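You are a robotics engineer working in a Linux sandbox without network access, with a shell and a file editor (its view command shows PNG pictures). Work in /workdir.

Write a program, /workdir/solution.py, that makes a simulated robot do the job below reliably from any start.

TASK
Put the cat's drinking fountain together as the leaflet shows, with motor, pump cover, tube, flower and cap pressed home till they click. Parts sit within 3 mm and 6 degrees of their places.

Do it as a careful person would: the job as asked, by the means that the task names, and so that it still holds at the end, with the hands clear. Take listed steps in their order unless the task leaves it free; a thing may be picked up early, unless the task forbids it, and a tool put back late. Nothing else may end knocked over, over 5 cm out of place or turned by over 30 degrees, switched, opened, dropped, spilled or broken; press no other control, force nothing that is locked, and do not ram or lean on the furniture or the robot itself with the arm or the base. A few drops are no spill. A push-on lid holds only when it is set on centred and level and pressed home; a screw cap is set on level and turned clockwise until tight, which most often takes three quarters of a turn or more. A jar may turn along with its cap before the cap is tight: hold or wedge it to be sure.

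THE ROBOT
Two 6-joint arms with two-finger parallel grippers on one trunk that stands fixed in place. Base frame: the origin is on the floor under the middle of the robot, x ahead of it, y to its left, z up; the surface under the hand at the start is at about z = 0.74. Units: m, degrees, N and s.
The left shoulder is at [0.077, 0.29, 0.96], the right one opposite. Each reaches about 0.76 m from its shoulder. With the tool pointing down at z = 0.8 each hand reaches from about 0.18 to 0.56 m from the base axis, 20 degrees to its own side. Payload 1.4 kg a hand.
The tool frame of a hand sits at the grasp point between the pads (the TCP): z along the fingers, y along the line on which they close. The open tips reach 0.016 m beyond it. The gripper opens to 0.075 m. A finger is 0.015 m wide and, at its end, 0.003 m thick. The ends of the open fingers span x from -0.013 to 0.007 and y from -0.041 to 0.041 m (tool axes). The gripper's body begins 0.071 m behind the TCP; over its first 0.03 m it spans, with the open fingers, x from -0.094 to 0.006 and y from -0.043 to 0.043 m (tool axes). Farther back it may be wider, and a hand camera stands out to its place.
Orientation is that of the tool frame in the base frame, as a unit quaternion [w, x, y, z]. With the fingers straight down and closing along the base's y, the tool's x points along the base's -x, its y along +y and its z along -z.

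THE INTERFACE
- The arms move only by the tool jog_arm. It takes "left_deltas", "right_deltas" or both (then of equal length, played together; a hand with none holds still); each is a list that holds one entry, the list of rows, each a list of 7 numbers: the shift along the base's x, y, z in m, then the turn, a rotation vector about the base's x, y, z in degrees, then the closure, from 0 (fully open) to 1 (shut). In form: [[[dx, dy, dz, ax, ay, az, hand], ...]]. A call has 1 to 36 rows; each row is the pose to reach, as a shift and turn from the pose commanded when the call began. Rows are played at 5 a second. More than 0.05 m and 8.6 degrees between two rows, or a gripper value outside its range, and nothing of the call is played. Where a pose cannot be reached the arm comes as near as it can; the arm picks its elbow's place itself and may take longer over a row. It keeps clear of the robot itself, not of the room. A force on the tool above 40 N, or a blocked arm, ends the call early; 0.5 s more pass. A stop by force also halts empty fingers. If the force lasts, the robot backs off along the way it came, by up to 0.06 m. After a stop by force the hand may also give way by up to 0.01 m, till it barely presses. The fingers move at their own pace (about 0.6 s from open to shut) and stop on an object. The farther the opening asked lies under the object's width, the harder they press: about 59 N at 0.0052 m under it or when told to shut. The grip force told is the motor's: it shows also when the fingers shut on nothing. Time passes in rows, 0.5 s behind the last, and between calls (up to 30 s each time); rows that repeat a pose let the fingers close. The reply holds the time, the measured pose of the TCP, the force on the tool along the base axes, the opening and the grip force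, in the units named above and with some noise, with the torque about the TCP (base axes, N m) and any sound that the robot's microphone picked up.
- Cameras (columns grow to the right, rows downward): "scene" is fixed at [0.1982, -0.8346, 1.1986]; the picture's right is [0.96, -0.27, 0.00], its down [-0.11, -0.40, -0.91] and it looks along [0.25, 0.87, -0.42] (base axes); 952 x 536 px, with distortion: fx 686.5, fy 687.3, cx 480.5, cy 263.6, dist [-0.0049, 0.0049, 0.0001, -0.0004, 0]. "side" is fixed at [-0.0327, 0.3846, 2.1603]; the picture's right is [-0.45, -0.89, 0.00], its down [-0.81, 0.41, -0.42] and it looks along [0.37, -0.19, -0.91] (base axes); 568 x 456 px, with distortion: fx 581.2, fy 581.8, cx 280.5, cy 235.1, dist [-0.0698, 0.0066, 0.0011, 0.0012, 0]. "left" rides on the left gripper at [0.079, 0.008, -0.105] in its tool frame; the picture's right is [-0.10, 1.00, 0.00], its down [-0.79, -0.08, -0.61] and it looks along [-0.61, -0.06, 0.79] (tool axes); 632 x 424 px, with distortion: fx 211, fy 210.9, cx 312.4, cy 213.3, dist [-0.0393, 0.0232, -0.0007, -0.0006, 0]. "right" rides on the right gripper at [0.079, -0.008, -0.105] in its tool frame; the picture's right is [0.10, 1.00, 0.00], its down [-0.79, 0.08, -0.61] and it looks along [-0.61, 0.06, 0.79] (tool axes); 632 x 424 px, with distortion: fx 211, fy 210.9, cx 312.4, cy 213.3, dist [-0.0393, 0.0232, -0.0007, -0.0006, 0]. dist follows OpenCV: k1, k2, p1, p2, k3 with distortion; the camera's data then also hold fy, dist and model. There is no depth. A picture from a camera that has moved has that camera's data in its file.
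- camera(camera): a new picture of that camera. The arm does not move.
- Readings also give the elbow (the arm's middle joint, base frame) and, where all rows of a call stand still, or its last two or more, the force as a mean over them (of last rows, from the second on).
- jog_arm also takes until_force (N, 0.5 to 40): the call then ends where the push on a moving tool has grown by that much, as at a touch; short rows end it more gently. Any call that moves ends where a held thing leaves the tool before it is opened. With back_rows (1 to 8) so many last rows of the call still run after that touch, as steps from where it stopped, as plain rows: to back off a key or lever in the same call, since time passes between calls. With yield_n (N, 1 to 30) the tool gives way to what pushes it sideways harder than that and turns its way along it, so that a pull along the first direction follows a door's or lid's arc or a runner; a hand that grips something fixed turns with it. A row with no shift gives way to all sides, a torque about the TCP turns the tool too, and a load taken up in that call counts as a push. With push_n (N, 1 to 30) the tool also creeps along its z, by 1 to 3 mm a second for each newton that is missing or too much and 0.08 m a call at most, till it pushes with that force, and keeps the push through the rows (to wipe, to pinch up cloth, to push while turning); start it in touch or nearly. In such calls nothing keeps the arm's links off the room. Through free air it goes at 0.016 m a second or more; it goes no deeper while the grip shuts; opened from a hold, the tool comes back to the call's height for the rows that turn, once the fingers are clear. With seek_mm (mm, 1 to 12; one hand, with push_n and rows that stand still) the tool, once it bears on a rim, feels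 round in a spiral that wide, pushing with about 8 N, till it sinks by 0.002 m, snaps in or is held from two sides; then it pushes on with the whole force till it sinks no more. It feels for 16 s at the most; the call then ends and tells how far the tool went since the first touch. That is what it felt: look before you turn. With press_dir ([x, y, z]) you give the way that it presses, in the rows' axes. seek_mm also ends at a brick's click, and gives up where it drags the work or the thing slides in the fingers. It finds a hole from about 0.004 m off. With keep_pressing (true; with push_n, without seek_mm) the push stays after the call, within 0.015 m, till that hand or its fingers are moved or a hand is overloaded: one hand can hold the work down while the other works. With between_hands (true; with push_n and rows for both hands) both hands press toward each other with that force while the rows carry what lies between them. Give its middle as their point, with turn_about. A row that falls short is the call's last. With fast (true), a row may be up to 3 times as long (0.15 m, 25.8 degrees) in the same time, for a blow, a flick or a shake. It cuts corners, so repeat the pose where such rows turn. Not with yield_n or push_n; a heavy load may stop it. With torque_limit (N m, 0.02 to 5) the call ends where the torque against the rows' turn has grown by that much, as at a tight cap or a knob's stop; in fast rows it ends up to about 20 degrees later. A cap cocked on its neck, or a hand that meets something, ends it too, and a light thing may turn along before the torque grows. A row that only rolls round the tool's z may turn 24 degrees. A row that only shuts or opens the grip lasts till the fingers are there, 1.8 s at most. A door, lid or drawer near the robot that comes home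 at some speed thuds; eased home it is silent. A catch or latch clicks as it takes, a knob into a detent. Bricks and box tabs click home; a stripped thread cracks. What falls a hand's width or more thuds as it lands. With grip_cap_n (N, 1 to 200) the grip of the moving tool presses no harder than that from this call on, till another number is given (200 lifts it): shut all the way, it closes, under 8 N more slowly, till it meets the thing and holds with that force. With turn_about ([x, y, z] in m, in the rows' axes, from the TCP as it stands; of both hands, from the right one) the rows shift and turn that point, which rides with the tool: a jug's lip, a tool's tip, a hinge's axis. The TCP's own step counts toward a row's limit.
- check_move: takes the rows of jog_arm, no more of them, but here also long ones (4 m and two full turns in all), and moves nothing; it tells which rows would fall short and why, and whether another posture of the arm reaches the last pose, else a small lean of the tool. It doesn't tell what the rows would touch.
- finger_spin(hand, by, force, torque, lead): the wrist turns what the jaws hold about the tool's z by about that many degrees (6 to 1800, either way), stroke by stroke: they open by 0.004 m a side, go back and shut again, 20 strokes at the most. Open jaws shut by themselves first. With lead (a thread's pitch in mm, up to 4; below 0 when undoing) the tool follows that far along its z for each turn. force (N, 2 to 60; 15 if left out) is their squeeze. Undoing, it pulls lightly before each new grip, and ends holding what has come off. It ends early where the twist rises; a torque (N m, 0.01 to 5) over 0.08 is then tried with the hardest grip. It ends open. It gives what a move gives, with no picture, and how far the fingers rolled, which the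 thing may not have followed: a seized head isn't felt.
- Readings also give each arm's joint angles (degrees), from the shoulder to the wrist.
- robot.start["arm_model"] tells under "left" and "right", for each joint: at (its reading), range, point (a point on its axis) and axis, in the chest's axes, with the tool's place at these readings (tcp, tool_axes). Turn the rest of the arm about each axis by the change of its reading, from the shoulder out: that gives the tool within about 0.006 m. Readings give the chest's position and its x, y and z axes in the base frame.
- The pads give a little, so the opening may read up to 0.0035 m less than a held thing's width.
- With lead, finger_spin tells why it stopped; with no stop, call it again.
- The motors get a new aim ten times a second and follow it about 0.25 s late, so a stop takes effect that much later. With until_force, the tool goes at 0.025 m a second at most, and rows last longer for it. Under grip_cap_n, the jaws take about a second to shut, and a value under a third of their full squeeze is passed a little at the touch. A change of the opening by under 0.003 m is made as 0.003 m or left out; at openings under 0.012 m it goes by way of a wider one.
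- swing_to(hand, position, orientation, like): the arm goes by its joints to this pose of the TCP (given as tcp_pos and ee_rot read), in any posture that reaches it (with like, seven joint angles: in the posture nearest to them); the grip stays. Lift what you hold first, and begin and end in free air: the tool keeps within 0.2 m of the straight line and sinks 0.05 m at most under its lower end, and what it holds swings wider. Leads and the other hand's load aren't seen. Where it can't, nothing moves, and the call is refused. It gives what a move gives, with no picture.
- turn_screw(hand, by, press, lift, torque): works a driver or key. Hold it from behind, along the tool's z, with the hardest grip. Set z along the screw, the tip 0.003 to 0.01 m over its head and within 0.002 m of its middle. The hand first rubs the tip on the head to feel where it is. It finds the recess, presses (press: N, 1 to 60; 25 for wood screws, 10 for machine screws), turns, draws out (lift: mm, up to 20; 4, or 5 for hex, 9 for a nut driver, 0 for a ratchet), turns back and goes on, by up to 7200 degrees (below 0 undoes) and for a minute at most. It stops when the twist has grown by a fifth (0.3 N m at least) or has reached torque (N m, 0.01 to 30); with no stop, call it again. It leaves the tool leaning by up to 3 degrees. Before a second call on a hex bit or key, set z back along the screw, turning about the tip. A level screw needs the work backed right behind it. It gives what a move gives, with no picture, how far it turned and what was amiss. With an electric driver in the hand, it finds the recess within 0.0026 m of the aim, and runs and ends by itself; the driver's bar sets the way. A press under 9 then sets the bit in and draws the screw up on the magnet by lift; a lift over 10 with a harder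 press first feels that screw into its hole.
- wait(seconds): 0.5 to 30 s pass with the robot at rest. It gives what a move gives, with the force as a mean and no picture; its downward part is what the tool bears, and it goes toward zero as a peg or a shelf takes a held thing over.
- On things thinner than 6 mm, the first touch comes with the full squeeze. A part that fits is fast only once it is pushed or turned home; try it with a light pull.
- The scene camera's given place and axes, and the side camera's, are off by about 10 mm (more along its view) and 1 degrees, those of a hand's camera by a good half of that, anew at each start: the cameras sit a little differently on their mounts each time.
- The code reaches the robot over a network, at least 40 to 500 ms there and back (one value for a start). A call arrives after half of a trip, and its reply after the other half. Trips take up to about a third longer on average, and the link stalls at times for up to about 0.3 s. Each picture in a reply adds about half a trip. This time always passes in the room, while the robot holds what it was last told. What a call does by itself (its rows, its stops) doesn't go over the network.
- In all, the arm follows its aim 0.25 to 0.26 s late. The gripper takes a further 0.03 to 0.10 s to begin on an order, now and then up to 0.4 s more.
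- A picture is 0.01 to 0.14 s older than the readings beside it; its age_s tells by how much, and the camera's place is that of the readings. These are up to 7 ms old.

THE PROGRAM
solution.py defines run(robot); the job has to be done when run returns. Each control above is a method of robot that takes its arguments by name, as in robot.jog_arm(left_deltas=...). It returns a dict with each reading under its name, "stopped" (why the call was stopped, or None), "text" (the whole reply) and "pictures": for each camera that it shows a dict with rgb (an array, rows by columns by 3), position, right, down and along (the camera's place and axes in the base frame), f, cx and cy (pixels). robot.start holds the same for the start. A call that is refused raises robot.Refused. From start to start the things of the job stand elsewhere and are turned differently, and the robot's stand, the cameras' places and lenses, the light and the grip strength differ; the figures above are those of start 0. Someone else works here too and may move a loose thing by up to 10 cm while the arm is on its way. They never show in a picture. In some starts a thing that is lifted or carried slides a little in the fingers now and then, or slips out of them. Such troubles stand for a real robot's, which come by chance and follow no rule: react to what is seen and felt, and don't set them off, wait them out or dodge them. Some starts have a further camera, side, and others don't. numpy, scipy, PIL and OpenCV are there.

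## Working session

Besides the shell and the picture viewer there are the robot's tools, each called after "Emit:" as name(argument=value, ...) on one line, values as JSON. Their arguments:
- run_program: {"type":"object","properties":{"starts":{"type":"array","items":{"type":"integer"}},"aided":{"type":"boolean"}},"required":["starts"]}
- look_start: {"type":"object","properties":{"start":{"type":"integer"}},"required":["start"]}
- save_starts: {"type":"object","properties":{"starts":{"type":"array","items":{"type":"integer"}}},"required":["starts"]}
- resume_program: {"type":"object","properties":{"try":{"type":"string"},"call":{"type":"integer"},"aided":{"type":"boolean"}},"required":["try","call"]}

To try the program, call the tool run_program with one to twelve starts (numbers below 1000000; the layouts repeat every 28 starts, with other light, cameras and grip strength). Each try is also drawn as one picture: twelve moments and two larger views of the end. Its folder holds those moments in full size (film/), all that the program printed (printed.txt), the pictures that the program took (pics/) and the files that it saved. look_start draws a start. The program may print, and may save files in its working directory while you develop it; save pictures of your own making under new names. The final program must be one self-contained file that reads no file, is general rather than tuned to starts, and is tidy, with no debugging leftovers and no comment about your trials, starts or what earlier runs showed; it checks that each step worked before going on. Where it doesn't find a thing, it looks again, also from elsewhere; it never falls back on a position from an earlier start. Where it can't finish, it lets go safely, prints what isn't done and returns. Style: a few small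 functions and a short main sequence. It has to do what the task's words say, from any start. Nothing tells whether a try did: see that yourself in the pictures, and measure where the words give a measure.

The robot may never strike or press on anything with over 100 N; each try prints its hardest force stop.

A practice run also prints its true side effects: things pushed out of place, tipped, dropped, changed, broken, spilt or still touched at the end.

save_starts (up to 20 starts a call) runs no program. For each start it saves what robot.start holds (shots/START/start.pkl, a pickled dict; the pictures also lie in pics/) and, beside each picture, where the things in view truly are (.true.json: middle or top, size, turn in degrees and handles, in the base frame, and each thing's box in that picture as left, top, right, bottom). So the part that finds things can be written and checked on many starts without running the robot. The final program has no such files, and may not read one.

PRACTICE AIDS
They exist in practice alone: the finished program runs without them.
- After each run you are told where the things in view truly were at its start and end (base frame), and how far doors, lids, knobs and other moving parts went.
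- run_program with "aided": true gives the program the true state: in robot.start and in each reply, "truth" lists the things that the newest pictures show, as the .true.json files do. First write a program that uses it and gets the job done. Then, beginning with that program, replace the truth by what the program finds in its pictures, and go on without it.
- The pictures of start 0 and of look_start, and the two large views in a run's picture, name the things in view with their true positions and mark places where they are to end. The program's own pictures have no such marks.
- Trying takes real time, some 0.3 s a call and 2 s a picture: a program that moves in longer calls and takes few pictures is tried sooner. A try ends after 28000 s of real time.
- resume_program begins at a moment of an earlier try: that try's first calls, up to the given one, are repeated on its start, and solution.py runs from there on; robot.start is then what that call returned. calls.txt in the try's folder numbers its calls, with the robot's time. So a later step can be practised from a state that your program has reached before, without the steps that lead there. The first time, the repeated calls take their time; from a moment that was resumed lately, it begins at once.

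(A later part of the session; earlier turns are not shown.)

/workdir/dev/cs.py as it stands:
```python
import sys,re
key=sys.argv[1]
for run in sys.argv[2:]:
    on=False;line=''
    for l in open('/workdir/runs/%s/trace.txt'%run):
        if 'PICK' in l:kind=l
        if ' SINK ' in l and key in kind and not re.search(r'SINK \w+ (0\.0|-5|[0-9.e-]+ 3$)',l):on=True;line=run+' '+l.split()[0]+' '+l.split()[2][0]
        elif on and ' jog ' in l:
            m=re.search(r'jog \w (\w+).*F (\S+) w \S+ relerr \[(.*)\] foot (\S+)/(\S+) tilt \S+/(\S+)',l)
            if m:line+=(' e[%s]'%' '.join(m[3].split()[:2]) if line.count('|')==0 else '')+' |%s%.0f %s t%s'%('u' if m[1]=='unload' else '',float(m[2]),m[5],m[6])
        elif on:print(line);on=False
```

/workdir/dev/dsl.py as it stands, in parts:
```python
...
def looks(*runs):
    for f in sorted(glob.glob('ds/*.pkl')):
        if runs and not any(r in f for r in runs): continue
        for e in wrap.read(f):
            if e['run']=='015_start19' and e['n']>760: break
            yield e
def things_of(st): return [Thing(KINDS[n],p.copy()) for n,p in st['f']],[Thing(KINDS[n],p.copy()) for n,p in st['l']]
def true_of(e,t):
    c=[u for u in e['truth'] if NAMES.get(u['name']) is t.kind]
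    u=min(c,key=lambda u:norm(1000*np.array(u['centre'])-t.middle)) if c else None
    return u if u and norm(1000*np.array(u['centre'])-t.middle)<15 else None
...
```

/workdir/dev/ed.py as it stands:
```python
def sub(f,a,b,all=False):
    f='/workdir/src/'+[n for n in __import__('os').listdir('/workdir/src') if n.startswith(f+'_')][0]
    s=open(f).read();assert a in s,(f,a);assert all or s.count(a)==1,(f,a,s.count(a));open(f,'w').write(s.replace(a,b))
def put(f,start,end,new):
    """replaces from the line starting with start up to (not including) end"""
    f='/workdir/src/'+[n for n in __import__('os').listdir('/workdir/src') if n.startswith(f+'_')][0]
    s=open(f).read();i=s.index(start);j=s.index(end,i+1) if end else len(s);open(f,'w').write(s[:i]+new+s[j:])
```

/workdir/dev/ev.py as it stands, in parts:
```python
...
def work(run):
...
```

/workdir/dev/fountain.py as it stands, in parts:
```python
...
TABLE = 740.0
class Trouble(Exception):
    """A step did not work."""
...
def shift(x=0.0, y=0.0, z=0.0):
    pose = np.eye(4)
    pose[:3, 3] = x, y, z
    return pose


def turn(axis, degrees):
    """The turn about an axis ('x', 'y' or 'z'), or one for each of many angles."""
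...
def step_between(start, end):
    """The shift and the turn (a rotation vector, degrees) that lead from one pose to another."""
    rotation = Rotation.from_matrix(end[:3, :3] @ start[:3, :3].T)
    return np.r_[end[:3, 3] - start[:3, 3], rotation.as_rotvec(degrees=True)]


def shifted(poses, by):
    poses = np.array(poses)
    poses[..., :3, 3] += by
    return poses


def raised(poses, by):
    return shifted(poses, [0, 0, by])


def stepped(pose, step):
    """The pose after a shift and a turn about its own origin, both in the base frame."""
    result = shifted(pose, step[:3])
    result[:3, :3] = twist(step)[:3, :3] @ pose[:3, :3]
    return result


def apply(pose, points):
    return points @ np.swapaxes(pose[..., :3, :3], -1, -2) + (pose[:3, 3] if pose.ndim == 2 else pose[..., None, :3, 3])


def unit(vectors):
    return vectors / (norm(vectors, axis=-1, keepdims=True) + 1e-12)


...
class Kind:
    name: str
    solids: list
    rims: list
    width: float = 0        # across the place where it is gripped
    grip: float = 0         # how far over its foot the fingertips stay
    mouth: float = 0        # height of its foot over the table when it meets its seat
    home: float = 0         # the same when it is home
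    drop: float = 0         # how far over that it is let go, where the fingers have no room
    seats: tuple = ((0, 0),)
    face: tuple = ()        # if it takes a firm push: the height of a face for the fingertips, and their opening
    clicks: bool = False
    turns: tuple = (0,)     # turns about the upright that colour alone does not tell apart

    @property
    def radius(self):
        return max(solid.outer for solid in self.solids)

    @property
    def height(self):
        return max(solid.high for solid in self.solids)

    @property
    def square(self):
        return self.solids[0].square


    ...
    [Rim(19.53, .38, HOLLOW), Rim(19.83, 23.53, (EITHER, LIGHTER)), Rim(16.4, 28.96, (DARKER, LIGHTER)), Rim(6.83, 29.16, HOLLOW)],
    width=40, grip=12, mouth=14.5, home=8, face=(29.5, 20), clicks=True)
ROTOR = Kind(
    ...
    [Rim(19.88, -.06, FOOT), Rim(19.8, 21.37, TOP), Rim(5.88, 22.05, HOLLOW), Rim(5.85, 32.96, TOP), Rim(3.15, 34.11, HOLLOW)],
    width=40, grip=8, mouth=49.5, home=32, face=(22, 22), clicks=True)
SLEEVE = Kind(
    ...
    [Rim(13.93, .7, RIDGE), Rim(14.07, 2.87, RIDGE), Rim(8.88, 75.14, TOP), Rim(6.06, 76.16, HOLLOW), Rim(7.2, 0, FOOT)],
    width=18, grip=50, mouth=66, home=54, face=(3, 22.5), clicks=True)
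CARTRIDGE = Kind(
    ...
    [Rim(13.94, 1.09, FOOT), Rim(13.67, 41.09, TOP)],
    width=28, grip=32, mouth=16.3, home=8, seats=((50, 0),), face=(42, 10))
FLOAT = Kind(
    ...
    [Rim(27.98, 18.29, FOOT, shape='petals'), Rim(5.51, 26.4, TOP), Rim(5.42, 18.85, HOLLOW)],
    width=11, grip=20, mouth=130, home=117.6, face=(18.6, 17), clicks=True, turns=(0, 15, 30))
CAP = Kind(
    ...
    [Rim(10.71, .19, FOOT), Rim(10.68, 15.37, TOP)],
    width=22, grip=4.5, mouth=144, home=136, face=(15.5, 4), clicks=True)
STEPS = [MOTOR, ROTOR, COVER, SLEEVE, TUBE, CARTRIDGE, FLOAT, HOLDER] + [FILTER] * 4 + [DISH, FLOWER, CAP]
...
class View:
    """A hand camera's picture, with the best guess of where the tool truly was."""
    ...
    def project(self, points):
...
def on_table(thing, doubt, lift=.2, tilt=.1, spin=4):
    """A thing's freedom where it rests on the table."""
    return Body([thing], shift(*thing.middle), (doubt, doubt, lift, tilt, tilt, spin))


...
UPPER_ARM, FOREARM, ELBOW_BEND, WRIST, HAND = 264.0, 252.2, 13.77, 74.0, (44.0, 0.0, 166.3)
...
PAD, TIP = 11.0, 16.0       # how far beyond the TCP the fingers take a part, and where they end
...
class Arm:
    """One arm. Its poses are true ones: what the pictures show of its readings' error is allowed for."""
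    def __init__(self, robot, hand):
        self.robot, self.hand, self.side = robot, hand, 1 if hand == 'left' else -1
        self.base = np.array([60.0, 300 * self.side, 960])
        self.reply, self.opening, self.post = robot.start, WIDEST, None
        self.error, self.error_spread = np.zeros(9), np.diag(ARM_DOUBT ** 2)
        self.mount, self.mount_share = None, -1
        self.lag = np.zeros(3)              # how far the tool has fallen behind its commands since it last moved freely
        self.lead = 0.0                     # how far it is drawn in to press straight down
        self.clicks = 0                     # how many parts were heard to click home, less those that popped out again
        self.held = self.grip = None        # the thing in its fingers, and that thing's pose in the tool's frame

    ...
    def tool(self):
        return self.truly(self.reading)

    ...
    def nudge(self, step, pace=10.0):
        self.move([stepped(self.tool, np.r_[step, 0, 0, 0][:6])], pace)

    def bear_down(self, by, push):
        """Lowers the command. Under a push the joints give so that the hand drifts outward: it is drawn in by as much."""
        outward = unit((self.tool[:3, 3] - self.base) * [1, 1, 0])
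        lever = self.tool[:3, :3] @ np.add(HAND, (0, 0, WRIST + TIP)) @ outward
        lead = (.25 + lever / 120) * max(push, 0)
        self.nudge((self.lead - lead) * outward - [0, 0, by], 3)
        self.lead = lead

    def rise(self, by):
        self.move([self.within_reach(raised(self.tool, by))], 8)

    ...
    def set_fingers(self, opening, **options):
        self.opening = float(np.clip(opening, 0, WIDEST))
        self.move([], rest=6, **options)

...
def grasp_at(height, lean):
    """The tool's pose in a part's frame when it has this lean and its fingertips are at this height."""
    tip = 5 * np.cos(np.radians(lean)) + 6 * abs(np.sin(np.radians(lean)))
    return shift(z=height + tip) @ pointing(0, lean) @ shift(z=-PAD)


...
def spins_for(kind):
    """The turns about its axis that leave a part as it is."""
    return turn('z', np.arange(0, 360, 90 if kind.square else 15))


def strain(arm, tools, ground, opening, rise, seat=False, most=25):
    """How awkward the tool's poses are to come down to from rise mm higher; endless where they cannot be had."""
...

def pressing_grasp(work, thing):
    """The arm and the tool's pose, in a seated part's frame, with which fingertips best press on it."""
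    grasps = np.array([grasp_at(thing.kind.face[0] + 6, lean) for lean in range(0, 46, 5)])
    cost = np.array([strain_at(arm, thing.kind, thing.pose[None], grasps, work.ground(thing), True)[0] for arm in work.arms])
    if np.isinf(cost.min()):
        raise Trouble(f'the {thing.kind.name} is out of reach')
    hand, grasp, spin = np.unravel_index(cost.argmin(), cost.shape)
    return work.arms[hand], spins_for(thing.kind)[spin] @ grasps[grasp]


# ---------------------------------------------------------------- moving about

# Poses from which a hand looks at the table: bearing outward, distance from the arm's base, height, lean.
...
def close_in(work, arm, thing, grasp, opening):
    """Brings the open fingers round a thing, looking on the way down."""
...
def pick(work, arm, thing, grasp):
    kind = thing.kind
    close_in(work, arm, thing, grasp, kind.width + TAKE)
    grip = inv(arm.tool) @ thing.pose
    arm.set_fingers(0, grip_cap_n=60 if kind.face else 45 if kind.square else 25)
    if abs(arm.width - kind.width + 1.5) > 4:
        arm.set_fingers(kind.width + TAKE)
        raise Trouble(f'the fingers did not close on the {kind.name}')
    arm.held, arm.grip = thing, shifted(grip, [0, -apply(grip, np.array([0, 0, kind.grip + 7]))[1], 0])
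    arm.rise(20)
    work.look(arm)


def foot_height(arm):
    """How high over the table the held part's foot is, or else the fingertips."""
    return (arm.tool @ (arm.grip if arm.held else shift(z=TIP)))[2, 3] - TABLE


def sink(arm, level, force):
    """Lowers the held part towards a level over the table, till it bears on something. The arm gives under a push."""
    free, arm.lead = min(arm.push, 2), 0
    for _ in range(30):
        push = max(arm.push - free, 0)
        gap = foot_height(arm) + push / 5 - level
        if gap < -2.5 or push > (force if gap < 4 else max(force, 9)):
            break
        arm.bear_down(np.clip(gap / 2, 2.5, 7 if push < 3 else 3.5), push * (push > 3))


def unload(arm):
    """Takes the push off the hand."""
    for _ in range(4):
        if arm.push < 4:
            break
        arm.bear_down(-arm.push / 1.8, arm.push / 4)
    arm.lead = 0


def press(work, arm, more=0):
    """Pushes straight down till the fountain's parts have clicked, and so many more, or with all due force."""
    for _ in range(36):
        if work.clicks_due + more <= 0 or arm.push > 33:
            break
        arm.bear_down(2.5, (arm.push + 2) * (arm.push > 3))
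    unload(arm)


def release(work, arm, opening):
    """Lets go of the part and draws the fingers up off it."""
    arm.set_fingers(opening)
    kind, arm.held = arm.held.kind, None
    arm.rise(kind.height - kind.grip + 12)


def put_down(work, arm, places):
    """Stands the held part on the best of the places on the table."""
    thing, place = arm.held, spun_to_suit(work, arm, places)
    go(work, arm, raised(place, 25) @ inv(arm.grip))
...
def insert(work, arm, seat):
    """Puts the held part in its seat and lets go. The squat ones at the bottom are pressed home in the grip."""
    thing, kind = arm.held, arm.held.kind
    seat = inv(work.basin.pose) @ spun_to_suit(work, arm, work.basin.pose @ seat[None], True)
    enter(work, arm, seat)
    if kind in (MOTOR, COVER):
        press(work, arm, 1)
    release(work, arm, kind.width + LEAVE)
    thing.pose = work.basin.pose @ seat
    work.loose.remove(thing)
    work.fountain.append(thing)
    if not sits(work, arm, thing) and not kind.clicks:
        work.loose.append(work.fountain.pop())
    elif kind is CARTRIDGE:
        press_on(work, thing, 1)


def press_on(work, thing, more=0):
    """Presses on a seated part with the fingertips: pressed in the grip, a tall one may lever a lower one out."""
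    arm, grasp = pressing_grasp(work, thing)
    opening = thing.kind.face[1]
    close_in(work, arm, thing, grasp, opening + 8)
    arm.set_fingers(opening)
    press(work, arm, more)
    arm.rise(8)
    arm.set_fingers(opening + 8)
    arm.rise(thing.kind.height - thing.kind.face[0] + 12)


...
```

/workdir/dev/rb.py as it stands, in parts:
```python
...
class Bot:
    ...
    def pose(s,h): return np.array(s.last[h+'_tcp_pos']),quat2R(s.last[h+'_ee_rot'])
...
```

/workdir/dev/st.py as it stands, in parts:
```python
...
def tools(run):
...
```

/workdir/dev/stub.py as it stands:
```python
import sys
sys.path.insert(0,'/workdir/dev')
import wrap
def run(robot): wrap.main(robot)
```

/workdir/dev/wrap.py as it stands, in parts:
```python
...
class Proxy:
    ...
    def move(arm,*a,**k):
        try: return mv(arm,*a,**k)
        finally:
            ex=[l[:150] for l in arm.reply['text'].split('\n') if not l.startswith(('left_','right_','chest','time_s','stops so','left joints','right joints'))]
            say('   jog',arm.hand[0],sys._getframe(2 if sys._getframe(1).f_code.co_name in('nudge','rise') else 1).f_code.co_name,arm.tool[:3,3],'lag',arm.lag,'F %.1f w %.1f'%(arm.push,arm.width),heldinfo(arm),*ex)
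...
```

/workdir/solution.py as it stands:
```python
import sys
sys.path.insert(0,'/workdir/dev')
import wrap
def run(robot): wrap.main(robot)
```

```bash
cd /workdir/dev; cat > c4.py <<'E'
import st,sys,numpy as np
for run in sys.argv[1:]:
    D=st.tools(run);s=[];on=False;last=None
    for n in sorted(D):
        d=D[n];u=[u for u in d['truth'] if 'cartr' in u['name']]
        if not u:continue
        u=u[0];b=[b for b in d['truth'] if 'basin' in b['name']]
        if not b or np.linalg.norm(np.subtract(u['centre'],b[0]['centre'])[:2])>.06:continue
        z=round(u['centre'][2]*1000)
        if z<781 and (d['held']=='cartridge' or d['f'][-1][0]=='cartridge') and d['W'][2]>2.5: s.append('%.0fN%s:%d/%d'%(d['W'][2],'g' if d['held'] else '',z,u['tilt']))
    print(run,' '.join(s[:34]))
E
python c4.py 022_start4 022_start5 022_start3 022_start10;  python cs.py cartridge 021_start12 021_start4 021_start8 019_start1 019_start12 019_start4 019_start5 020_start10 020_start3| cut -c1-260
```

```text
022_start4 5Ng:776/1 5Ng:774/1 8Ng:773/1 11Ng:773/1 13Ng:772/1 3Ng:773/1 3Ng:773/1 3N:773/1 6N:773/1 7N:772/1 11N:772/1 12N:772/2 14N:771/4 15N:770/6 19N:770/6 22N:770/5 25N:770/4 25N:769/1 28N:769/1 29N:769/1 30N:769/1 32N:769/1 37N:769/1 17N:769/0 6N:769/0 3N:769/0 5N:769/0 8N:769/0 11N:769/0 13N:769/0 14N:769/0 6N:769/0 6Ng:769/0 4Ng:769/0
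022_start5 3Ng:770/1 7Ng:770/1 10Ng:770/1 13Ng:769/1 3N:769/0 6N:769/0 9N:769/0 12N:769/0 13N:769/0 12N:769/0 13N:769/0 15N:769/0 18N:769/0 21N:769/0 23N:769/0 25N:769/0 28N:769/0 29N:769/0 30N:769/0 33N:769/0 34N:769/0 17N:769/0 6N:769/1
022_start3 4Ng:769/0 6Ng:769/1 9Ng:769/1 11Ng:769/1 14Ng:769/1 3Ng:769/1 3Ng:769/1 6N:769/0 8N:769/0 11N:769/0 12N:769/0 15N:769/0 17N:769/0 20N:769/0 22N:769/0 24N:769/0 26N:769/0 28N:769/0 28N:769/0 28N:769/0 31N:769/0 34N:769/0 21N:769/0 7N:769/0 4N:769/0 6Ng:769/0 9Ng:769/0
022_start10 3Ng:769/1 7Ng:769/1 7Ng:769/0 9Ng:769/0 13Ng:769/0 4Ng:769/1 6N:769/0 5N:769/0 6N:769/0 10N:769/0 12N:769/0 13N:769/0 16N:769/0 17N:769/0 20N:769/0 22N:769/0 23N:769/0 25N:769/0 25N:769/0 27N:769/0 28N:769/0 28N:769/0 31N:769/0 33N:769/0 34N:769/0 27N:769/0 11N:769/0 5N:769/0 3N:769/0 6Ng:769/0 12Ng:769/0 3Ng:769/0 8Ng:769/0 12Ng:769/0
021_start12 #269 r e[-0.1 0.7] |1 15 t1 |4 15 t1 |6 12 t1 |11 12 t1 |13 11 t1 |15 10 t1 |18 10 t1 |22 10 t1 |23 10 t1 |26 10 t1 |28 10 t1 |u14 10 t1 |u4 10 t1 |u3 10 t1
021_start4 #407 l e[0.3 -1.] |3 17 t0 |7 17 t0 |14 17 t1 |18 15 t4 |21 13 t8 |4 9 t12
021_start4 #459 l e[-0.4 1.] |0 16 t0 |4 15 t0 |5 13 t0 |8 12 t0 |10 12 t0 |11 11 t0 |13 9 t1 |16 9 t1 |20 9 t1 |23 9 t1 |24 9 t1 |26 9 t1 |28 9 t1 |28 9 t1 |u16 9 t1 |u9 9 t1 |u2 9 t1
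021_start8 #335 l e[-0.3 -0.1] |0 16 t0 |3 15 t0 |5 12 t1 |7 11 t1 |7 10 t1 |10 9 t1 |13 8 t1 |16 8 t0 |19 8 t0 |22 8 t0 |24 8 t0 |28 8 t0 |u11 8 t0 |u4 8 t0
019_start1 #771 r e[0.4 0.5] |0 14 t1 |-0 11 t1 |5 10 t1 |9 10 t1 |11 10 t1 |u2 10 t1
019_start12 #274 r e[0.7 0.5] |0 16 t1 |4 15 t1 |7 13 t1 |9 12 t1 |12 12 t1 |u5 12 t1 |u2 12 t1
019_start12 #342 r e[-0. -0.6] |1 17 t0 |5 15 t0 |7 14 t0 |7 12 t0 |10 12 t0 |u4 12 t0
019_start12 #380 r e[0.4 1.5] |0 17 t0 |4 15 t0 |6 15 t0 |7 14 t0 |11 12 t0 |u2 12 t0
019_start12 #414 r e[-0.3 -0.2] |2 15 t0 |6 15 t0 |7 14 t0 |7 12 t0 |12 12 t0 |u2 12 t0
019_start5 #438 r e[0.5 1.1] |1 16 t1 |-0 12 t0 |0 10 t0 |5 8 t0 |6 8 t0 |7 8 t0 |11 8 t0 |u2 8 t0
```

```bash
cd /workdir/dev; cat > c5.py <<'E'
import st,sys,numpy as np
ang=lambda T:np.degrees(np.arctan2(T[1,0],T[0,0]))
w45=lambda a:(a+45)%90-45
for run in sys.argv[2:]:
    D=st.tools(run);s=[]
    for n in sorted(D):
        d=D[n];g=lambda k:next((u for u in d['truth'] if k in u['name']),None)
        u,b,h=g(sys.argv[1]),g('basin'),g('holder')
        if not u or not b or not d['held'] or sys.argv[1] not in d['held']:continue
        z=1000*u['foot_top_z'][0]-740
        ref=h if sys.argv[1]=='dish' and h else b
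        if np.linalg.norm(np.subtract(u['centre'],b['centre'])[:2])<.02 and z<(81 if sys.argv[1]=='dish' else 73):
            E=d['tool']@d['grip'];B=d['f'][0][1]
            s.append('#%d z%.0f t%d d%s y%.0f(e%.1f) F%.0f'%(n,z,u['tilt'],(1000*np.subtract(u['centre'],ref['centre']))[:2].round().astype(int).tolist(),w45(u['yaw']-ref['yaw']),w45(ang(E)-ang(B)),d['W'][2]))
    print(run,' | '.join(s[-9:]).replace(', ',','))
E
python st.py 021_start12 021_start8 021_start4 020_start3 020_start10 019_start1 019_start4 019_start5; python c5.py dish 022_start4 022_start5 022_start3 022_start10 021_start12 021_start8 021_start4 020_start3 020_start10 019_start1 019_start4 019_start5
```

```text
020_start3 29 End('replay ends at 29: camera')
020_start10 32 End('replay ends at 32: camera')
022_start4 #835 z78 t0 d[0,0] y0(e0.1) F-2 | #843 z80 t1 d[1,0] y0(e0.0) F-0 | #844 z78 t0 d[1,0] y0(e0.1) F1 | #845 z75 t1 d[1,0] y0(e0.0) F3 | #846 z73 t2 d[1,0] y1(e0.1) F1 | #847 z73 t2 d[3,1] y1(e-0.1) F6 | #848 z73 t2 d[3,1] y1(e0.0) F0 | #850 z73 t2 d[3,1] y1(e0.3) F0 | #851 z73 t2 d[2,1] y1(e0.1) F0
022_start5 #776 z79 t1 d[-2,0] y0(e0.1) F-1 | #777 z75 t1 d[-1,1] y0(e0.2) F-1 | #778 z73 t1 d[-1,1] y0(e0.2) F0 | #779 z73 t0 d[-1,1] y0(e0.2) F2 | #780 z73 t0 d[-1,1] y0(e0.2) F7 | #781 z73 t0 d[-1,1] y0(e0.2) F-2 | #783 z73 t0 d[-1,1] y0(e-0.1) F-2 | #784 z73 t0 d[-1,1] y0(e-0.1) F-0
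022_start3 #869 z79 t1 d[0,-1] y0(e-0.2) F-1 | #870 z73 t1 d[0,-1] y0(e-0.1) F-1 | #871 z73 t1 d[0,-1] y0(e-0.1) F1 | #872 z73 t0 d[1,-1] y0(e-0.0) F3 | #873 z73 t0 d[1,-1] y0(e-0.1) F5 | #874 z73 t0 d[1,-1] y0(e-0.1) F7 | #875 z73 t0 d[1,-1] y0(e-0.2) F2 | #877 z73 t0 d[1,-1] y0(e0.0) F2 | #878 z73 t0 d[1,-1] y0(e0.2) F0
022_start10 #878 z79 t0 d[-2,0] y0(e0.2) F-1 | #879 z78 t0 d[-2,0] y0(e0.0) F-0 | #880 z76 t0 d[-1,0] y0(e0.1) F-1 | #881 z73 t0 d[-1,0] y0(e0.1) F-1 | #882 z73 t0 d[-1,1] y0(e0.2) F1 | #883 z73 t0 d[-1,1] y0(e0.2) F5 | #884 z73 t0 d[-1,1] y0(e0.2) F1 | #886 z73 t0 d[-1,1] y0(e0.1) F1 | #887 z73 t0 d[-1,1] y0(e-0.1) F0
021_start12 #1017 z79 t3 d[0,0] y1(e0.2) F-1 | #1018 z78 t2 d[0,0] y1(e0.2) F0 | #1019 z78 t2 d[0,0] y1(e0.3) F3 | #1021 z78 t2 d[0,0] y1(e-0.0) F3 | #1022 z73 t0 d[0,0] y1(e-0.2) F0
021_start8 #851 z78 t1 d[0,0] y-1(e-0.2) F-1 | #852 z74 t1 d[0,0] y-1(e-0.1) F-1 | #853 z73 t1 d[0,0] y-1(e-0.1) F0 | #854 z73 t0 d[0,1] y-1(e-0.1) F2 | #855 z73 t0 d[0,1] y-1(e-0.0) F5 | #856 z73 t0 d[0,1] y-1(e-0.1) F1 | #858 z73 t0 d[0,1] y-1(e0.2) F1 | #859 z73 t0 d[0,0] y-1(e0.3) F0
021_start4 #772 z78 t0 d[0,-1] y0(e0.6) F-1 | #773 z75 t0 d[0,-1] y0(e0.7) F-1 | #774 z73 t0 d[0,-1] y0(e0.7) F-1 | #775 z73 t0 d[0,-1] y0(e0.7) F2 | #776 z73 t0 d[0,-1] y0(e0.6) F7 | #777 z73 t0 d[0,-1] y0(e0.7) F1 | #779 z73 t0 d[0,-1] y0(e0.7) F1 | #780 z73 t0 d[0,-1] y0(e0.3) F0
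020_start3 
020_start10 
019_start1 #1358 z78 t1 d[-1,1] y0(e0.1) F-1 | #1359 z76 t1 d[-1,1] y0(e0.1) F-0 | #1360 z74 t1 d[-1,1] y0(e0.1) F-1 | #1361 z73 t0 d[-1,1] y0(e0.1) F2 | #1362 z73 t0 d[-1,1] y0(e0.0) F7 | #1363 z73 t0 d[0,1] y0(e0.0) F-1 | #1365 z73 t0 d[0,1] y0(e-0.4) F-1 | #1366 z73 t0 d[0,1] y0(e-0.4) F-0
019_start4 
019_start5 
```

View /workdir/runs/022_start4/film.png

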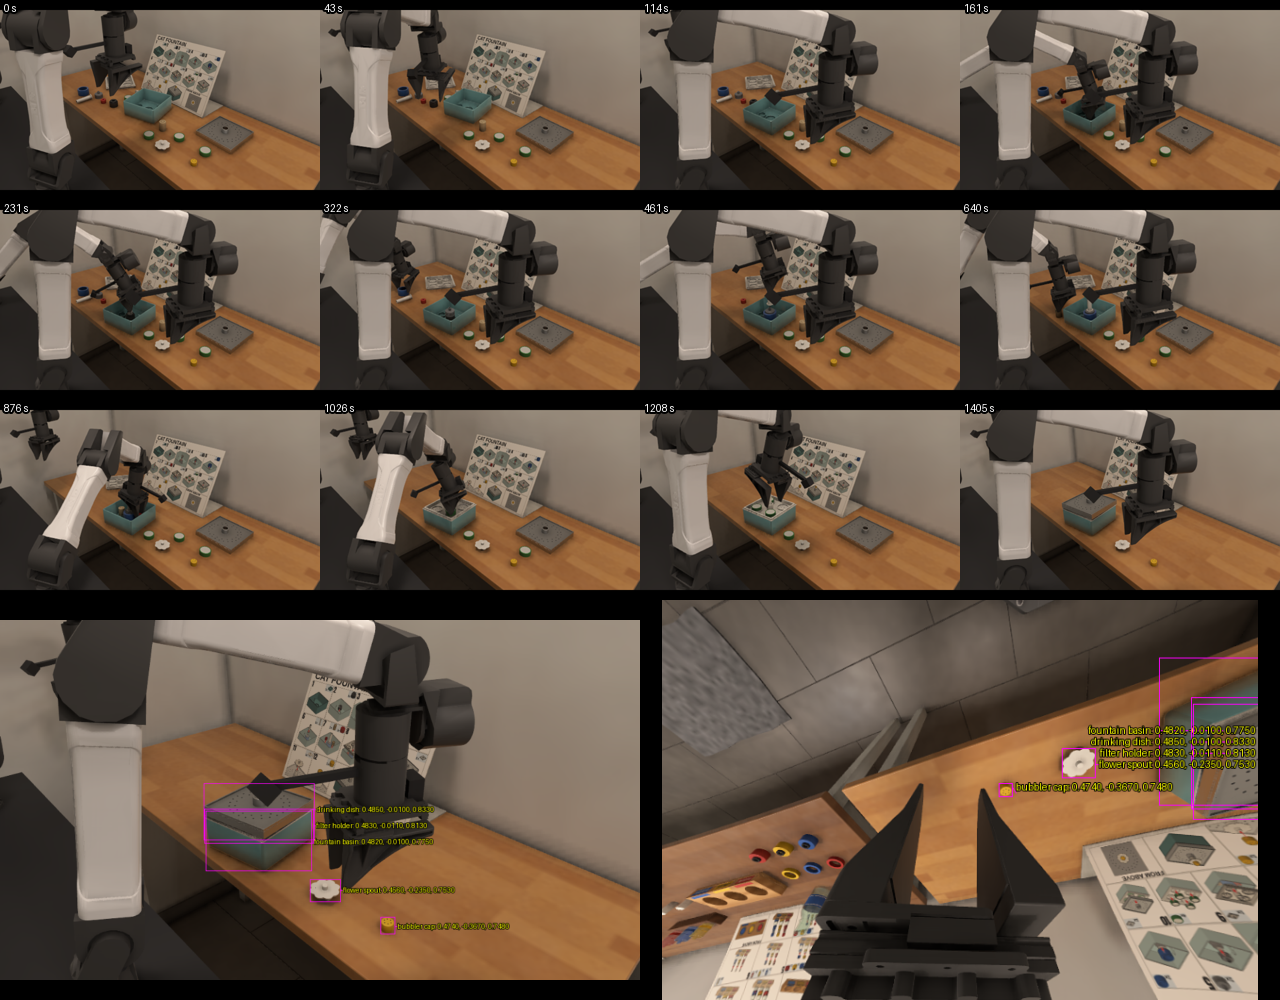

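```bash
cd /workdir/dev; cat > c6.py <<'E'
import st,sys,numpy as np
np.set_printoptions(precision=1,suppress=True)
for run in sys.argv[2:]:
    D=st.tools(run);N=sorted(D)
    for a,b in zip(N,N[1:]):
        d,e=D[a],D[b]
        if d['held'] and sys.argv[1] in d['held'] and not e['held'] and d['f']:
            # the last look before release
            d=D[N[N.index(a)-1]];u=next((u for u in d['truth'] if sys.argv[1] in u['name']),None);E=d['tool']@d['grip']
            if np.linalg.norm((E-d['f'][0][1])[:2,3])<15:
                k=[n for n in N if n<=a and D[n]['held']][-14:]
                print(run,a,'est z %.1f'%(E[2,3]-740),np.degrees(E[:2,2]),'true',u and (round(1000*u['centre'][2]),u['tilt']),'tilts',' '.join('%.1f'%np.degrees(np.hypot(*(D[n]['tool']@D[n]['grip'])[:2,2])) for n in k))
E
R="022_start4 022_start5 022_start3 022_start10 021_start12 021_start8 021_start4 019_start1 019_start4 019_start5"; python c6.py dish $R; python c6.py holder $R
```

```text
022_start4 851 est z 73.0 [2.7 0.5] true (833, 2) tilts 0.4 0.4 0.3 0.3 0.3 0.4 0.5 0.4 0.5 1.6 1.4 1.4 2.8 2.7
022_start5 784 est z 75.0 [0.1 0.4] true (831, 0) tilts 0.9 0.9 0.9 0.9 1.0 0.9 0.9 0.6 0.6 0.5 0.2 0.2 0.4 0.5
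022_start3 878 est z 68.4 [ 0.6 -0.1] true (831, 0) tilts 0.3 0.5 0.5 0.5 0.7 0.6 0.9 0.9 0.8 1.8 2.0 1.5 0.7 0.8
022_start10 887 est z 70.8 [ 0.  -0.1] true (831, 0) tilts 0.3 0.3 0.4 0.2 0.3 0.3 0.3 0.3 0.2 0.4 0.4 0.6 0.1 0.3
021_start12 1022 est z 72.6 [1.3 0.8] true (838, 2) tilts 0.7 0.7 0.6 0.4 0.4 0.3 0.4 0.4 0.4 0.4 0.4 0.5 1.5 1.5
021_start8 859 est z 74.1 [ 0.3 -0.5] true (831, 0) tilts 0.3 0.3 0.3 0.3 0.2 0.2 0.4 0.4 0.2 0.2 0.2 0.1 0.5 0.7
021_start4 780 est z 70.2 [ 0.1 -0.2] true (830, 0) tilts 0.3 0.4 0.3 0.3 0.3 0.3 0.4 0.4 0.4 0.4 0.3 0.4 0.2 0.7
019_start1 1366 est z 70.7 [0.4 0.2] true (831, 0) tilts 0.0 0.1 0.1 0.1 0.1 0.1 0.1 0.1 0.1 0.1 0.2 0.2 0.4 0.1
022_start4 587 est z 61.2 [0.2 0.2] true (813, 0) tilts 0.0 0.0 0.1 0.1 0.2 0.1 0.2 0.1 0.2 0.3 1.0 0.9 0.3 0.5
022_start5 543 est z 59.1 [0.9 0.4] true (813, 0) tilts 0.9 0.9 0.9 0.8 0.7 0.7 0.8 0.8 0.7 0.8 0.7 0.7 0.9 1.1
022_start3 634 est z 62.2 [0.2 0.4] true (813, 0) tilts 0.3 0.3 0.3 0.3 0.3 0.3 0.3 0.2 0.8 1.4 0.9 0.8 0.4 0.6
022_start10 657 est z 58.5 [0.4 0.4] true (813, 0) tilts 0.6 0.5 0.4 0.5 0.5 0.5 0.5 0.5 0.4 0.4 0.5 0.4 0.5 0.5
021_start12 352 est z 148.0 [ 0.8 -0.2] true (903, 1) tilts 0.4 0.4 0.4 0.4 0.7 0.8 0.5 0.5 10.1 0.6 0.8 0.8 0.8 0.8
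021_start12 405 est z 148.2 [ 0.9 -0.3] true (904, 1) tilts 0.1 0.1 0.2 0.5 0.5 0.5 0.5 0.4 0.5 9.5 1.1 1.1 1.0 1.0
021_start12 470 est z 58.0 [ 0.8 -0.2] true (813, 0) tilts 0.5 0.6 0.4 0.4 0.4 0.6 0.5 0.5 0.4 0.6 0.6 0.6 0.8 0.5
021_start8 579 est z 55.9 [0.  0.1] true (813, 0) tilts 0.2 0.2 0.2 0.2 0.2 0.2 0.1 0.1 0.2 0.2 0.1 0.1 0.1 0.3
021_start4 587 est z 60.1 [0.  0.2] true (813, 0) tilts 0.2 0.3 0.1 0.3 0.1 0.3 0.3 0.3 0.1 0.1 0.2 0.2 0.3 0.3
019_start1 910 est z 133.0 [-0.3  0.1] true (884, 1) tilts 0.1 0.2 0.1 0.6 0.1 0.4 0.5 0.5 0.3 0.5 0.1 0.3 0.3 0.3
019_start1 1048 est z 60.5 [ 0.1 -0.1] true (813, 0) tilts 0.4 0.4 0.4 0.2 0.4 0.3 0.2 0.0 0.0 0.0 0.0 0.0 0.2 0.4
019_start5 535 est z 132.7 [-0.5  0.6] true (884, 1) tilts 0.7 0.5 0.4 0.5 0.6 0.5 0.4 0.4 0.4 0.3 0.3 0.4 0.8 0.8
019_start5 594 est z 133.2 [0.  0.3] true (884, 0) tilts 0.1 0.1 0.1 0.4 0.4 0.1 0.1 0.1 0.3 0.6 0.4 0.4 0.3 0.3
019_start5 649 est z 133.0 [-0.5  0.2] true (884, 1) tilts 0.8 0.6 0.3 1.0 1.0 0.3 0.7 0.7 0.4 0.3 0.3 0.5 0.5 0.5
019_start5 697 est z 132.8 [-0.3  0. ] true (884, 0) tilts 0.1 0.5 0.2 0.2 0.2 0.2 0.2 0.4 0.3 0.2 0.1 0.1 0.3 0.3
019_start5 750 est z 133.0 [-0.2  0.1] true (884, 0) tilts 0.3 0.4 0.2 0.2 0.3 0.6 0.2 0.4 0.1 0.2 0.1 0.0 0.2 0.4
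019_start5 799 est z 132.7 [-0.4 -0.4] true (884, 1) tilts 0.3 0.3 0.2 0.2 0.3 0.4 0.3 0.3 0.3 0.2 0.4 0.6 0.6 0.6
019_start5 849 est z 132.2 [-0.2 -0.2] true (884, 0) tilts 0.4 0.3 0.1 0.1 0.2 0.4 0.3 0.2 0.2 0.1 0.2 0.2 0.2 0.2
019_start5 890 est z 133.1 [-0.3 -0.1] true (884, 1) tilts 0.8 0.2 0.2 0.4 0.5 0.4 0.4 0.4 0.4 0.3 0.3 0.3 0.3 0.3
019_start5 936 est z 132.5 [-0.5 -0.1] true (884, 1) tilts 0.3 0.4 0.4 0.4 0.4 0.5 0.2 0.2 0.1 0.2 0.2 0.2 0.5 0.6
019_start5 989 est z 132.6 [-0.5  0. ] true (884, 1) tilts 0.5 0.5 0.4 0.4 0.4 0.1 0.3 0.6 0.2 0.3 0.5 0.3 0.5 0.5
019_start5 1034 est z 132.4 [-0.1  0. ] true (884, 0) tilts 0.6 0.7 0.4 0.4 0.2 0.3 0.3 0.2 0.1 0.1 0.3 0.2 0.1 0.1
019_start5 1078 est z 132.5 [-0.5 -0.1] true (884, 1) tilts 0.3 0.5 0.2 0.3 0.4 0.4 0.3 0.1 0.1 0.2 0.3 0.3 0.5 0.5
019_start5 1121 est z 132.5 [-0.4 -0. ] true (884, 1) tilts 0.4 0.5 0.2 0.4 0.4 0.3 0.2 0.3 0.3 0.4 0.2 0.2 0.4 0.4
019_start5 1164 est z 132.1 [-0.3 -0.1] true (884, 0) tilts 0.2 0.2 0.3 0.4 0.1 0.3 0.3 0.4 0.3 0.3 0.5 0.3 0.3 0.3
```

```bash
cd /workdir/dev; cat ed.py; cat > /tmp/e3.py <<'E'
import sys;sys.path.insert(0,'/workdir/dev')
from ed import *
sub('b',"    face: tuple = ()        # if it takes a firm push: the height of a face for the fingertips, and their opening","    faces: tuple = ()       # if it takes a firm push: the heights at which fingertips can press, with their opening")
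sub('b',"face=(29.5, 20)","faces=((29.5, 20),)")
sub('b',"face=(22, 22)","faces=((22, 22),)")
sub('b',"face=(3, 22.5)","faces=((3, 22.5), (76, 10))")
sub('b',"face=(42, 10)","faces=((42, 10),)")
sub('b',"face=(18.6, 17)","faces=((18.6, 17),)")
sub('b',"face=(15.5, 4)","faces=((15.5, 4),)")
sub('e',"        self.lead = 0.0                     # how far it is drawn in to press straight down\n","")
put('e',"    def bear_down(","    def rise(",'')
sub('e',"    @property\n    def holds(self):",'''    @property
    def drift(self):
        """How far the joints' give takes the hand outward for each newton with which it presses down."""
        outward = unit((self.tool[:3, 3] - self.base) * [1, 1, 0])
        lever = self.tool[:3, :3] @ np.add(HAND, (0, 0, WRIST + TIP)) @ outward
        return (.25 + lever / 120) * outward

    @property
    def holds(self):''')
put('i',"def pressing_grasp(",None,'''def pressing_grasp(work, thing):
    """The arm, the tool's pose in a seated part's frame and the opening with which fingertips best press on it."""
    ground = work.ground(thing)
    for height, opening in thing.kind.faces:
        grasps = np.concatenate([spins_for(thing.kind) @ grasp_at(height + 2, lean) for lean in range(0, 46, 5)])
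        cost = np.array([sum(strain(arm, thing.pose @ grasps, ground, opening + wider, 30, True) for wider in (0, 8))
                         for arm in work.arms])
        if np.isfinite(cost.min()):
            hand, grasp = np.unravel_index(cost.argmin(), cost.shape)
            return work.arms[hand], raised(grasps[grasp], 4), opening
    raise Trouble(f'the {thing.kind.name} is out of reach')
''')
sub('j',"60 if kind.face else","60 if kind.faces else")
put('j',"def sink(","def release(",'''def sink(arm, level, force):
    """Lowers the held part towards a level over the table, till it bears on something. The arm gives under a push."""
    free = min(arm.push, 2)
    for _ in range(30):
        push = max(arm.push - free, 0)
        gap = foot_height(arm) + push / 5 - level
        if gap < -2.5 or push > (force if gap < 4 else max(force, 9)):
            break
        arm.nudge([0, 0, -np.clip(gap / 2, 2.5, 7 if push < 3 else 3.5)], 3)


def unload(arm, lead=np.zeros(3)):
    """Takes the push off the hand, and with it the lead by which it was drawn in."""
    for _ in range(4):
        if arm.push < 4:
            break
        arm.nudge([0, 0, arm.push / 1.8] - .75 * lead, 3)
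        lead = lead / 4


def press(work, arm, more=0, force=33):
    """Pushes straight down till the fountain's parts have clicked, and so many more, or with all of that force."""
    lead = np.zeros(3)
    for _ in range(36):
        if work.clicks_due + more <= 0 or arm.push > force:
            break
        before, lead = lead, -arm.drift * (arm.push + 2) * (arm.push > 3)
        arm.nudge(lead - before - [0, 0, 2.5], 3)
    unload(arm, lead)


def jiggle(arm):
    """Works a wide part to and fro while it bears lightly, so that it drops off a rim on which it has caught."""
    middle = shifted(arm.tool, -arm.lag * [1, 1, 0])
    strokes = [side * np.r_[turn('z', way)[:3, 0] * 8, 0, 0, 1.5] for way in (0, 90, 225, 315) for side in (1, -1)]
    arm.move([raised(stepped(middle, stroke), 2 - .6 * k) for k, stroke in enumerate(strokes + [np.zeros(6)])], 4)


''')
put('j',"def press_on(",None,'''def press_on(work, thing):
    """Presses on a seated part with the fingertips: pressed in the grip, a tall one may lever a lower one out."""
    arm, grasp, opening = pressing_grasp(work, thing)
    close_in(work, arm, thing, grasp, opening + 8)
    arm.set_fingers(opening)
    if thing.kind.clicks:
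        press(work, arm)
    else:
        press(work, arm, 1, 22)
    arm.rise(8)
    arm.set_fingers(opening + 8)
    arm.rise(thing.pose[2, 3] - TABLE + thing.kind.height + 20 - foot_height(arm))
''')
sub('j',"press_on(work, thing, 1)","press_on(work, thing)")
E
python /tmp/e3.py && python -c "import lab"; cat > probe8.py <<'E'
import sys;sys.path.insert(0,'/workdir/dev')
import wrap,numpy as np,fountain as F
def run(robot):
    P=wrap.Proxy(robot,out=None);a=F.Arm(P,'right');a.opening=0;a.lag=np.array([2.9,-2.2,-2.2])
    def say(t):
        g=lambda k:next(((np.round(1000*np.array(u['centre'])).tolist(),u['tilt'],u['yaw']) for u in P.truth if k in u['name']),None)
        print(t,'F %.1f'%a.push,a.lag,g('dish'),g('holder'),g('basin'),a.clicks)
    say('start')
    def jig(n):
        middle = F.shifted(a.tool, -a.lag * [1, 1, 0])
        strokes = [side * np.r_[F.turn('z', way)[:3, 0] * 8, 0, 0, 1.5] for way in (0, 90, 225, 315) for side in (1, -1)]
        last=middle=middle;cur=a.tool
        for k,s in enumerate(strokes+[np.zeros(6)]):
            p=F.raised(F.stepped(middle,s),2-.6*k);a.nudge(F.step_between(cur,p),4);cur=p;say('stroke %d'%k)
    for _ in range(6):
        if a.push>8:break
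        a.nudge([0,0,-2.5],3);say('sink')
    F.unload(a);say('unloaded');jig(0)
    for _ in range(6):
        if a.push>8:break
        a.nudge([0,0,-2.5],3);say('sink')
E
cp probe8.py ../solution.py
```

```text
def sub(f,a,b,all=False):
    f='/workdir/src/'+[n for n in __import__('os').listdir('/workdir/src') if n.startswith(f+'_')][0]
    s=open(f).read();assert a in s,(f,a);assert all or s.count(a)==1,(f,a,s.count(a));open(f,'w').write(s.replace(a,b))
def put(f,start,end,new):
    """replaces from the line starting with start up to (not including) end"""
    f='/workdir/src/'+[n for n in __import__('os').listdir('/workdir/src') if n.startswith(f+'_')][0]
    s=open(f).read();i=s.index(start);j=s.index(end,i+1) if end else len(s);open(f,'w').write(s[:i]+new+s[j:])
```

Emit:
resume_program(try="022_start4", call=845, aided=true)

```text
start 4: the program ran to its end; ended at 1403 s after 14 calls; force stops 0; side effects: fountain dish is still touched; picture: runs/023_start4/film.png
truly, at the start (base frame, m): fountain basin middle [0.589, -0.003, 0.775], turned 105.0 degrees; pump rotor middle [0.654, 0.157, 0.754], turned 105.0 degrees; pump sleeve middle [0.461, 0.365, 0.756], turned -21.0 degrees; level float middle [0.486, 0.212, 0.749], turned -45.0 degrees; mineral cartridge middle [0.536, -0.153, 0.761], turned 76.0 degrees; filter holder middle [0.677, 0.347, 0.753], turned -30.0 degrees; carbon filter middle [0.546, -0.36, 0.748], turned -90.0 degrees; carbon filter middle [0.54, -0.24, 0.748], turned -11.0 degrees; carbon filter middle [0.594, 0.155, 0.748], turned 102.0 degrees; carbon filter middle [0.465, -0.151, 0.748], turned 71.0 degrees; drinking dish middle [0.688, -0.346, 0.757], turned 89.0 degrees; pump motor middle [0.504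, 0.15, 0.755], turned -97.0 degrees; pump cover middle [0.5, 0.278, 0.757], turned -3.0 degrees; riser tube middle [0.425, 0.292, 0.752], turned 174.0 degrees; flower spout middle [0.456, -0.235, 0.753], turned -118.0 degrees; bubbler cap middle [0.474, -0.367, 0.748], turned -135.0 degrees
truly, at the end (base frame, m): fountain basin middle [0.482, -0.01, 0.775], turned 101.0 degrees; pump rotor middle [0.482, -0.011, 0.775], turned 85.0 degrees; pump sleeve middle [0.482, -0.01, 0.771], turned -100.0 degrees; level float middle [0.492, -0.059, 0.757], turned 11.0 degrees; mineral cartridge middle [0.474, 0.039, 0.769], turned 56.0 degrees; filter holder middle [0.483, -0.01, 0.812], turned -80.0 degrees; carbon filter middle [0.438, 0.021, 0.81], turned -110.0 degrees; carbon filter middle [0.452, -0.055, 0.81], turned -47.0 degrees; carbon filter middle [0.513, 0.033, 0.81], turned 82.0 degrees; carbon filter middle [0.526, -0.041, 0.81], turned 21.0 degrees; drinking dish middle [0.486, -0.009, 0.833], turned 100.0 degrees; pump motor middle [0.482, -0.01, 0.763], turned -131.0 degrees; pump cover middle [0.483, -0.01, 0.791], turned -48.0 degrees; riser tube middle [0.485, -0.01, 0.834], turned -117.0 degrees; flower spout middle [0.456, -0.235, 0.753], turned -118.0 degrees; bubbler cap middle [0.474, -0.367, 0.748], turned -135.0 degrees
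start F 3.4 [ 2.9 -2.2 -2.2] ([483.0, -11.0, 834.0], 1, 101.0) ([482.0, -11.0, 813.0], 0, -79.0) ([482.0, -10.0, 775.0], 0, 101.0) 0
sink F 4.2 [ 2.9 -2.3 -3.5] ([483.0, -11.0, 833.0], 2, 102.0) ([482.0, -11.0, 812.0], 0, -79.0) ([482.0, -10.0, 775.0], 0, 101.0) 0
sink F 8.1 [ 2.9 -2.3 -5.5] ([483.0, -11.0, 833.0], 2, 102.0) ([482.0, -11.0, 812.0], 0, -79.0) ([482.0, -10.0, 775.0], 0, 101.0) 0
unloaded F -0.1 [ 2.7 -2.5 -1.9] ([483.0, -11.0, 833.0], 2, 102.0) ([482.0, -11.0, 813.0], 0, -79.0) ([482.0, -10.0, 775.0], 0, 101.0) 0
stroke 0 F 0.0 [ 5.2 -1.  -0.2] ([486.0, -10.0, 833.0], 2, 102.0) ([483.0, -10.0, 813.0], 0, -79.0) ([482.0, -10.0, 775.0], 0, 101.0) -1
stroke 1 F -2.2 [-3.7 -2.4 -3.6] ([482.0, -11.0, 836.0], 1, 99.0) ([482.0, -11.0, 813.0], 0, -80.0) ([482.0, -10.0, 775.0], 0, 101.0) -1
stroke 2 F 0.8 [ 0.3  2.6 -2.2] ([484.0, -8.0, 834.0], 1, 101.0) ([482.0, -9.0, 813.0], 0, -79.0) ([482.0, -10.0, 775.0], 0, 101.0) -1
stroke 3 F -0.3 [-1.4 -5.7 -3. ] ([485.0, -12.0, 834.0], 2, 100.0) ([483.0, -11.0, 813.0], 0, -80.0) ([482.0, -10.0, 775.0], 0, 101.0) -1
stroke 4 F -1.9 [-3.6 -4.3 -3.6] ([482.0, -13.0, 834.0], 2, 101.0) ([482.0, -12.0, 813.0], 0, -79.0) ([482.0, -10.0, 775.0], 0, 101.0) -1
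stroke 5 F 3.0 [ 3.7  2.2 -2.9] ([486.0, -9.0, 833.0], 2, 100.0) ([484.0, -10.0, 813.0], 0, -79.0) ([482.0, -10.0, 775.0], 0, 101.0) -1
stroke 6 F 4.2 [ 1.8 -4.8 -3.1] ([486.0, -11.0, 833.0], 2, 101.0) ([483.0, -11.0, 813.0], 0, -79.0) ([482.0, -10.0, 775.0], 0, 101.0) -1
stroke 7 F 0.2 [-3.7  0.7 -4.1] ([484.0, -9.0, 834.0], 2, 99.0) ([482.0, -10.0, 813.0], 0, -80.0) ([482.0, -10.0, 775.0], 0, 101.0) -1
stroke 8 F 2.0 [-2.3 -2.  -4.1] ([486.0, -9.0, 833.0], 2, 100.0) ([483.0, -10.0, 813.0], 0, -80.0) ([482.0, -10.0, 775.0], 0, 101.0) -1
sink F 6.7 [-2.1 -1.9 -6.2] ([486.0, -9.0, 833.0], 2, 100.0) ([483.0, -10.0, 812.0], 0, -80.0) ([482.0, -10.0, 775.0], 0, 101.0) -1
sink F 11.0 [-2.2 -1.7 -8. ] ([486.0, -9.0, 833.0], 2, 100.0) ([483.0, -10.0, 812.0], 0, -80.0) ([482.0, -10.0, 775.0], 0, 101.0) -1
```

```bash
cd /workdir/dev; cp stub.py ../solution.py; python mkds.py 022_start4 022_start5 022_start3 022_start10; cat dsl.py; ls ds
```

```text
from lab import *
import wrap
KINDS={k.name:k for k in NAMES.values()}
def looks(*runs):
    for f in sorted(glob.glob('ds/*.pkl')):
        if runs and not any(r in f for r in runs): continue
        for e in wrap.read(f):
            if e['run']=='015_start19' and e['n']>760: break
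            yield e
def things_of(st): return [Thing(KINDS[n],p.copy()) for n,p in st['f']],[Thing(KINDS[n],p.copy()) for n,p in st['l']]
def true_of(e,t):
    c=[u for u in e['truth'] if NAMES.get(u['name']) is t.kind]
    u=min(c,key=lambda u:norm(1000*np.array(u['centre'])-t.middle)) if c else None
    return u if u and norm(1000*np.array(u['centre'])-t.middle)<15 else None
def anchored(e):
    """view and things placed by the truth"""
    f,l=things_of(e['post']);v=View(e['pic'],e['post']['tool'].copy(),e['mount'],e['width']);held=None if e['held'] is None else l[e['held']]
    if held:held.pose=v.tool@e['post']['grip']
    out=[];offs=[]
    for t in f+l:
        u=true_of(e,t)
        if not u or (u['tilt']>3 and t is not held):continue
        if t.lying: continue
        c=1000*np.array(u['centre']);d=c-t.middle
        if u['tilt']==0 and t is not held and t in l: d[2]=TABLE-t.pose[2,3]
        if t in f and t.kind is not BASIN: d[2]=TABLE+t.kind.home-t.pose[2,3]
        if t.kind is BASIN:d[2]=TABLE-t.pose[2,3]
        offs.append((norm(t.middle-v.eye),d));t.pose=shifted(t.pose,d)
        if t.kind.square:
            dy=(u['yaw']-angle_of(t.pose[1,0],t.pose[0,0])+45)%90-45;t.pose=t.pose@turn('z',dy)
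        out.append(t)
    if offs:v.tool=shifted(v.tool,min(offs,key=lambda o:o[0])[1])
    return v,out,held,f+l
def ids(t,eye):
    n=[len(rim_points(r,eye)[0]) for r in t.kind.rims]+[len(flank_points(s,eye)[0]) for s in t.kind.solids]
    return np.repeat(np.arange(len(n)),n)
015_start0.pkl
015_start12.pkl
015_start17.pkl
015_start19.pkl
015_start2.pkl
015_start5.pkl
015_start7.pkl
015_start9.pkl
019_start1.pkl
019_start12.pkl
019_start4.pkl
019_start5.pkl
021_start12.pkl
021_start4.pkl
021_start5.pkl
021_start8.pkl
022_start10.pkl
022_start3.pkl
022_start4.pkl
022_start5.pkl
```

```bash
cd /workdir/dev; cat ../solution.py; cat > d1.py <<'E'
from dsl import *
ims=[]
for e in looks('022','021','019_start1'):
    if e['where'][0]!='sits' or e['post']['f'][-1][0]!='dish':continue
    f,l=things_of(e['post']);v=View(e['pic'],e['post']['tool'].copy(),e['mount'],e['width']);tube=[t for t in f if t.kind is TUBE][0];dish=f[-1]
    m=fit(v,[on_table(dish,2,2,3,1)],f+l)[dish];p=tube.pose.copy();out=[]
    for dz in (0,-4):
        tube.pose=shifted(p,(dish.pose-raised(f[0].pose,DISH.home))[:3,3]+[0,0,dz])
        m=fit(v,[Body([tube],shift(*tube.middle),(.6,.6,2,.01,.01,.01))],f+l)[tube]
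        out.append('%d/%.2f %s'%(*m,(tube.pose-dish.pose)[:3,3]+[0,0,DISH.home-TUBE.home]))
    u=true_of(e,dish);print(e['run'],e['n'],out,'tilt %.1f'%np.degrees(norm(dish.pose[2,:2])),u and (u['centre'][2],u['tilt']))
    c=v.project(apply(p,np.array([0,0,66.]))).astype(int);ims.append(cv2.resize(np.uint8(v.rgb)[c[1]-45:c[1]+45,c[0]-45:c[0]+45],None,fx=2.5,fy=2.5,interpolation=cv2.INTER_CUBIC))
cv2.imwrite('../v/a.png',np.vstack([np.hstack(ims[:4]),np.hstack(ims[4:8])])[...,::-1])
E
python d1.py
```

```text
import sys
sys.path.insert(0,'/workdir/dev')
import wrap
def run(robot): wrap.main(robot)
019_start1 1368 ['63/0.75 [ 0.   0.  -0.1]', '62/0.77 [ 0.2  0.1 -0.3]'] tilt 0.4 (0.831, 0)
021_start12 1024 ['64/0.57 [ 1.1 -0.6  0.4]', '64/0.59 [ 1.3 -0.4 -0. ]'] tilt 1.2 (0.831, 0)
021_start4 782 ['54/0.86 [-0.   0.8 -0.2]', '54/0.86 [ 0.1  0.8 -0.3]'] tilt 0.6 (0.83, 0)
021_start8 861 ['57/0.72 [ 0.9 -0.4 -0.9]', '58/0.72 [ 1.  -0.2 -1.1]'] tilt 0.3 (0.83, 0)
022_start10 889 ['52/0.84 [-0.  -0.1 -0.4]', '54/0.82 [ 0.   0.  -0.5]'] tilt 0.3 (0.831, 0)
022_start3 880 ['59/0.67 [-0.1  0.1 -0.3]', '58/0.67 [-0.   0.3 -0.4]'] tilt 0.5 (0.83, 0)
022_start4 853 ['54/0.74 [-0.1 -0.1 -0.1]', '53/0.75 [ 0.  -0.1 -0.2]'] tilt 1.2 (0.833, 2)
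022_start5 786 ['64/0.76 [ 0.9 -0.6 -0.4]', '63/0.77 [ 1.1 -0.5 -0.8]'] tilt 0.8 (0.831, 0)
```

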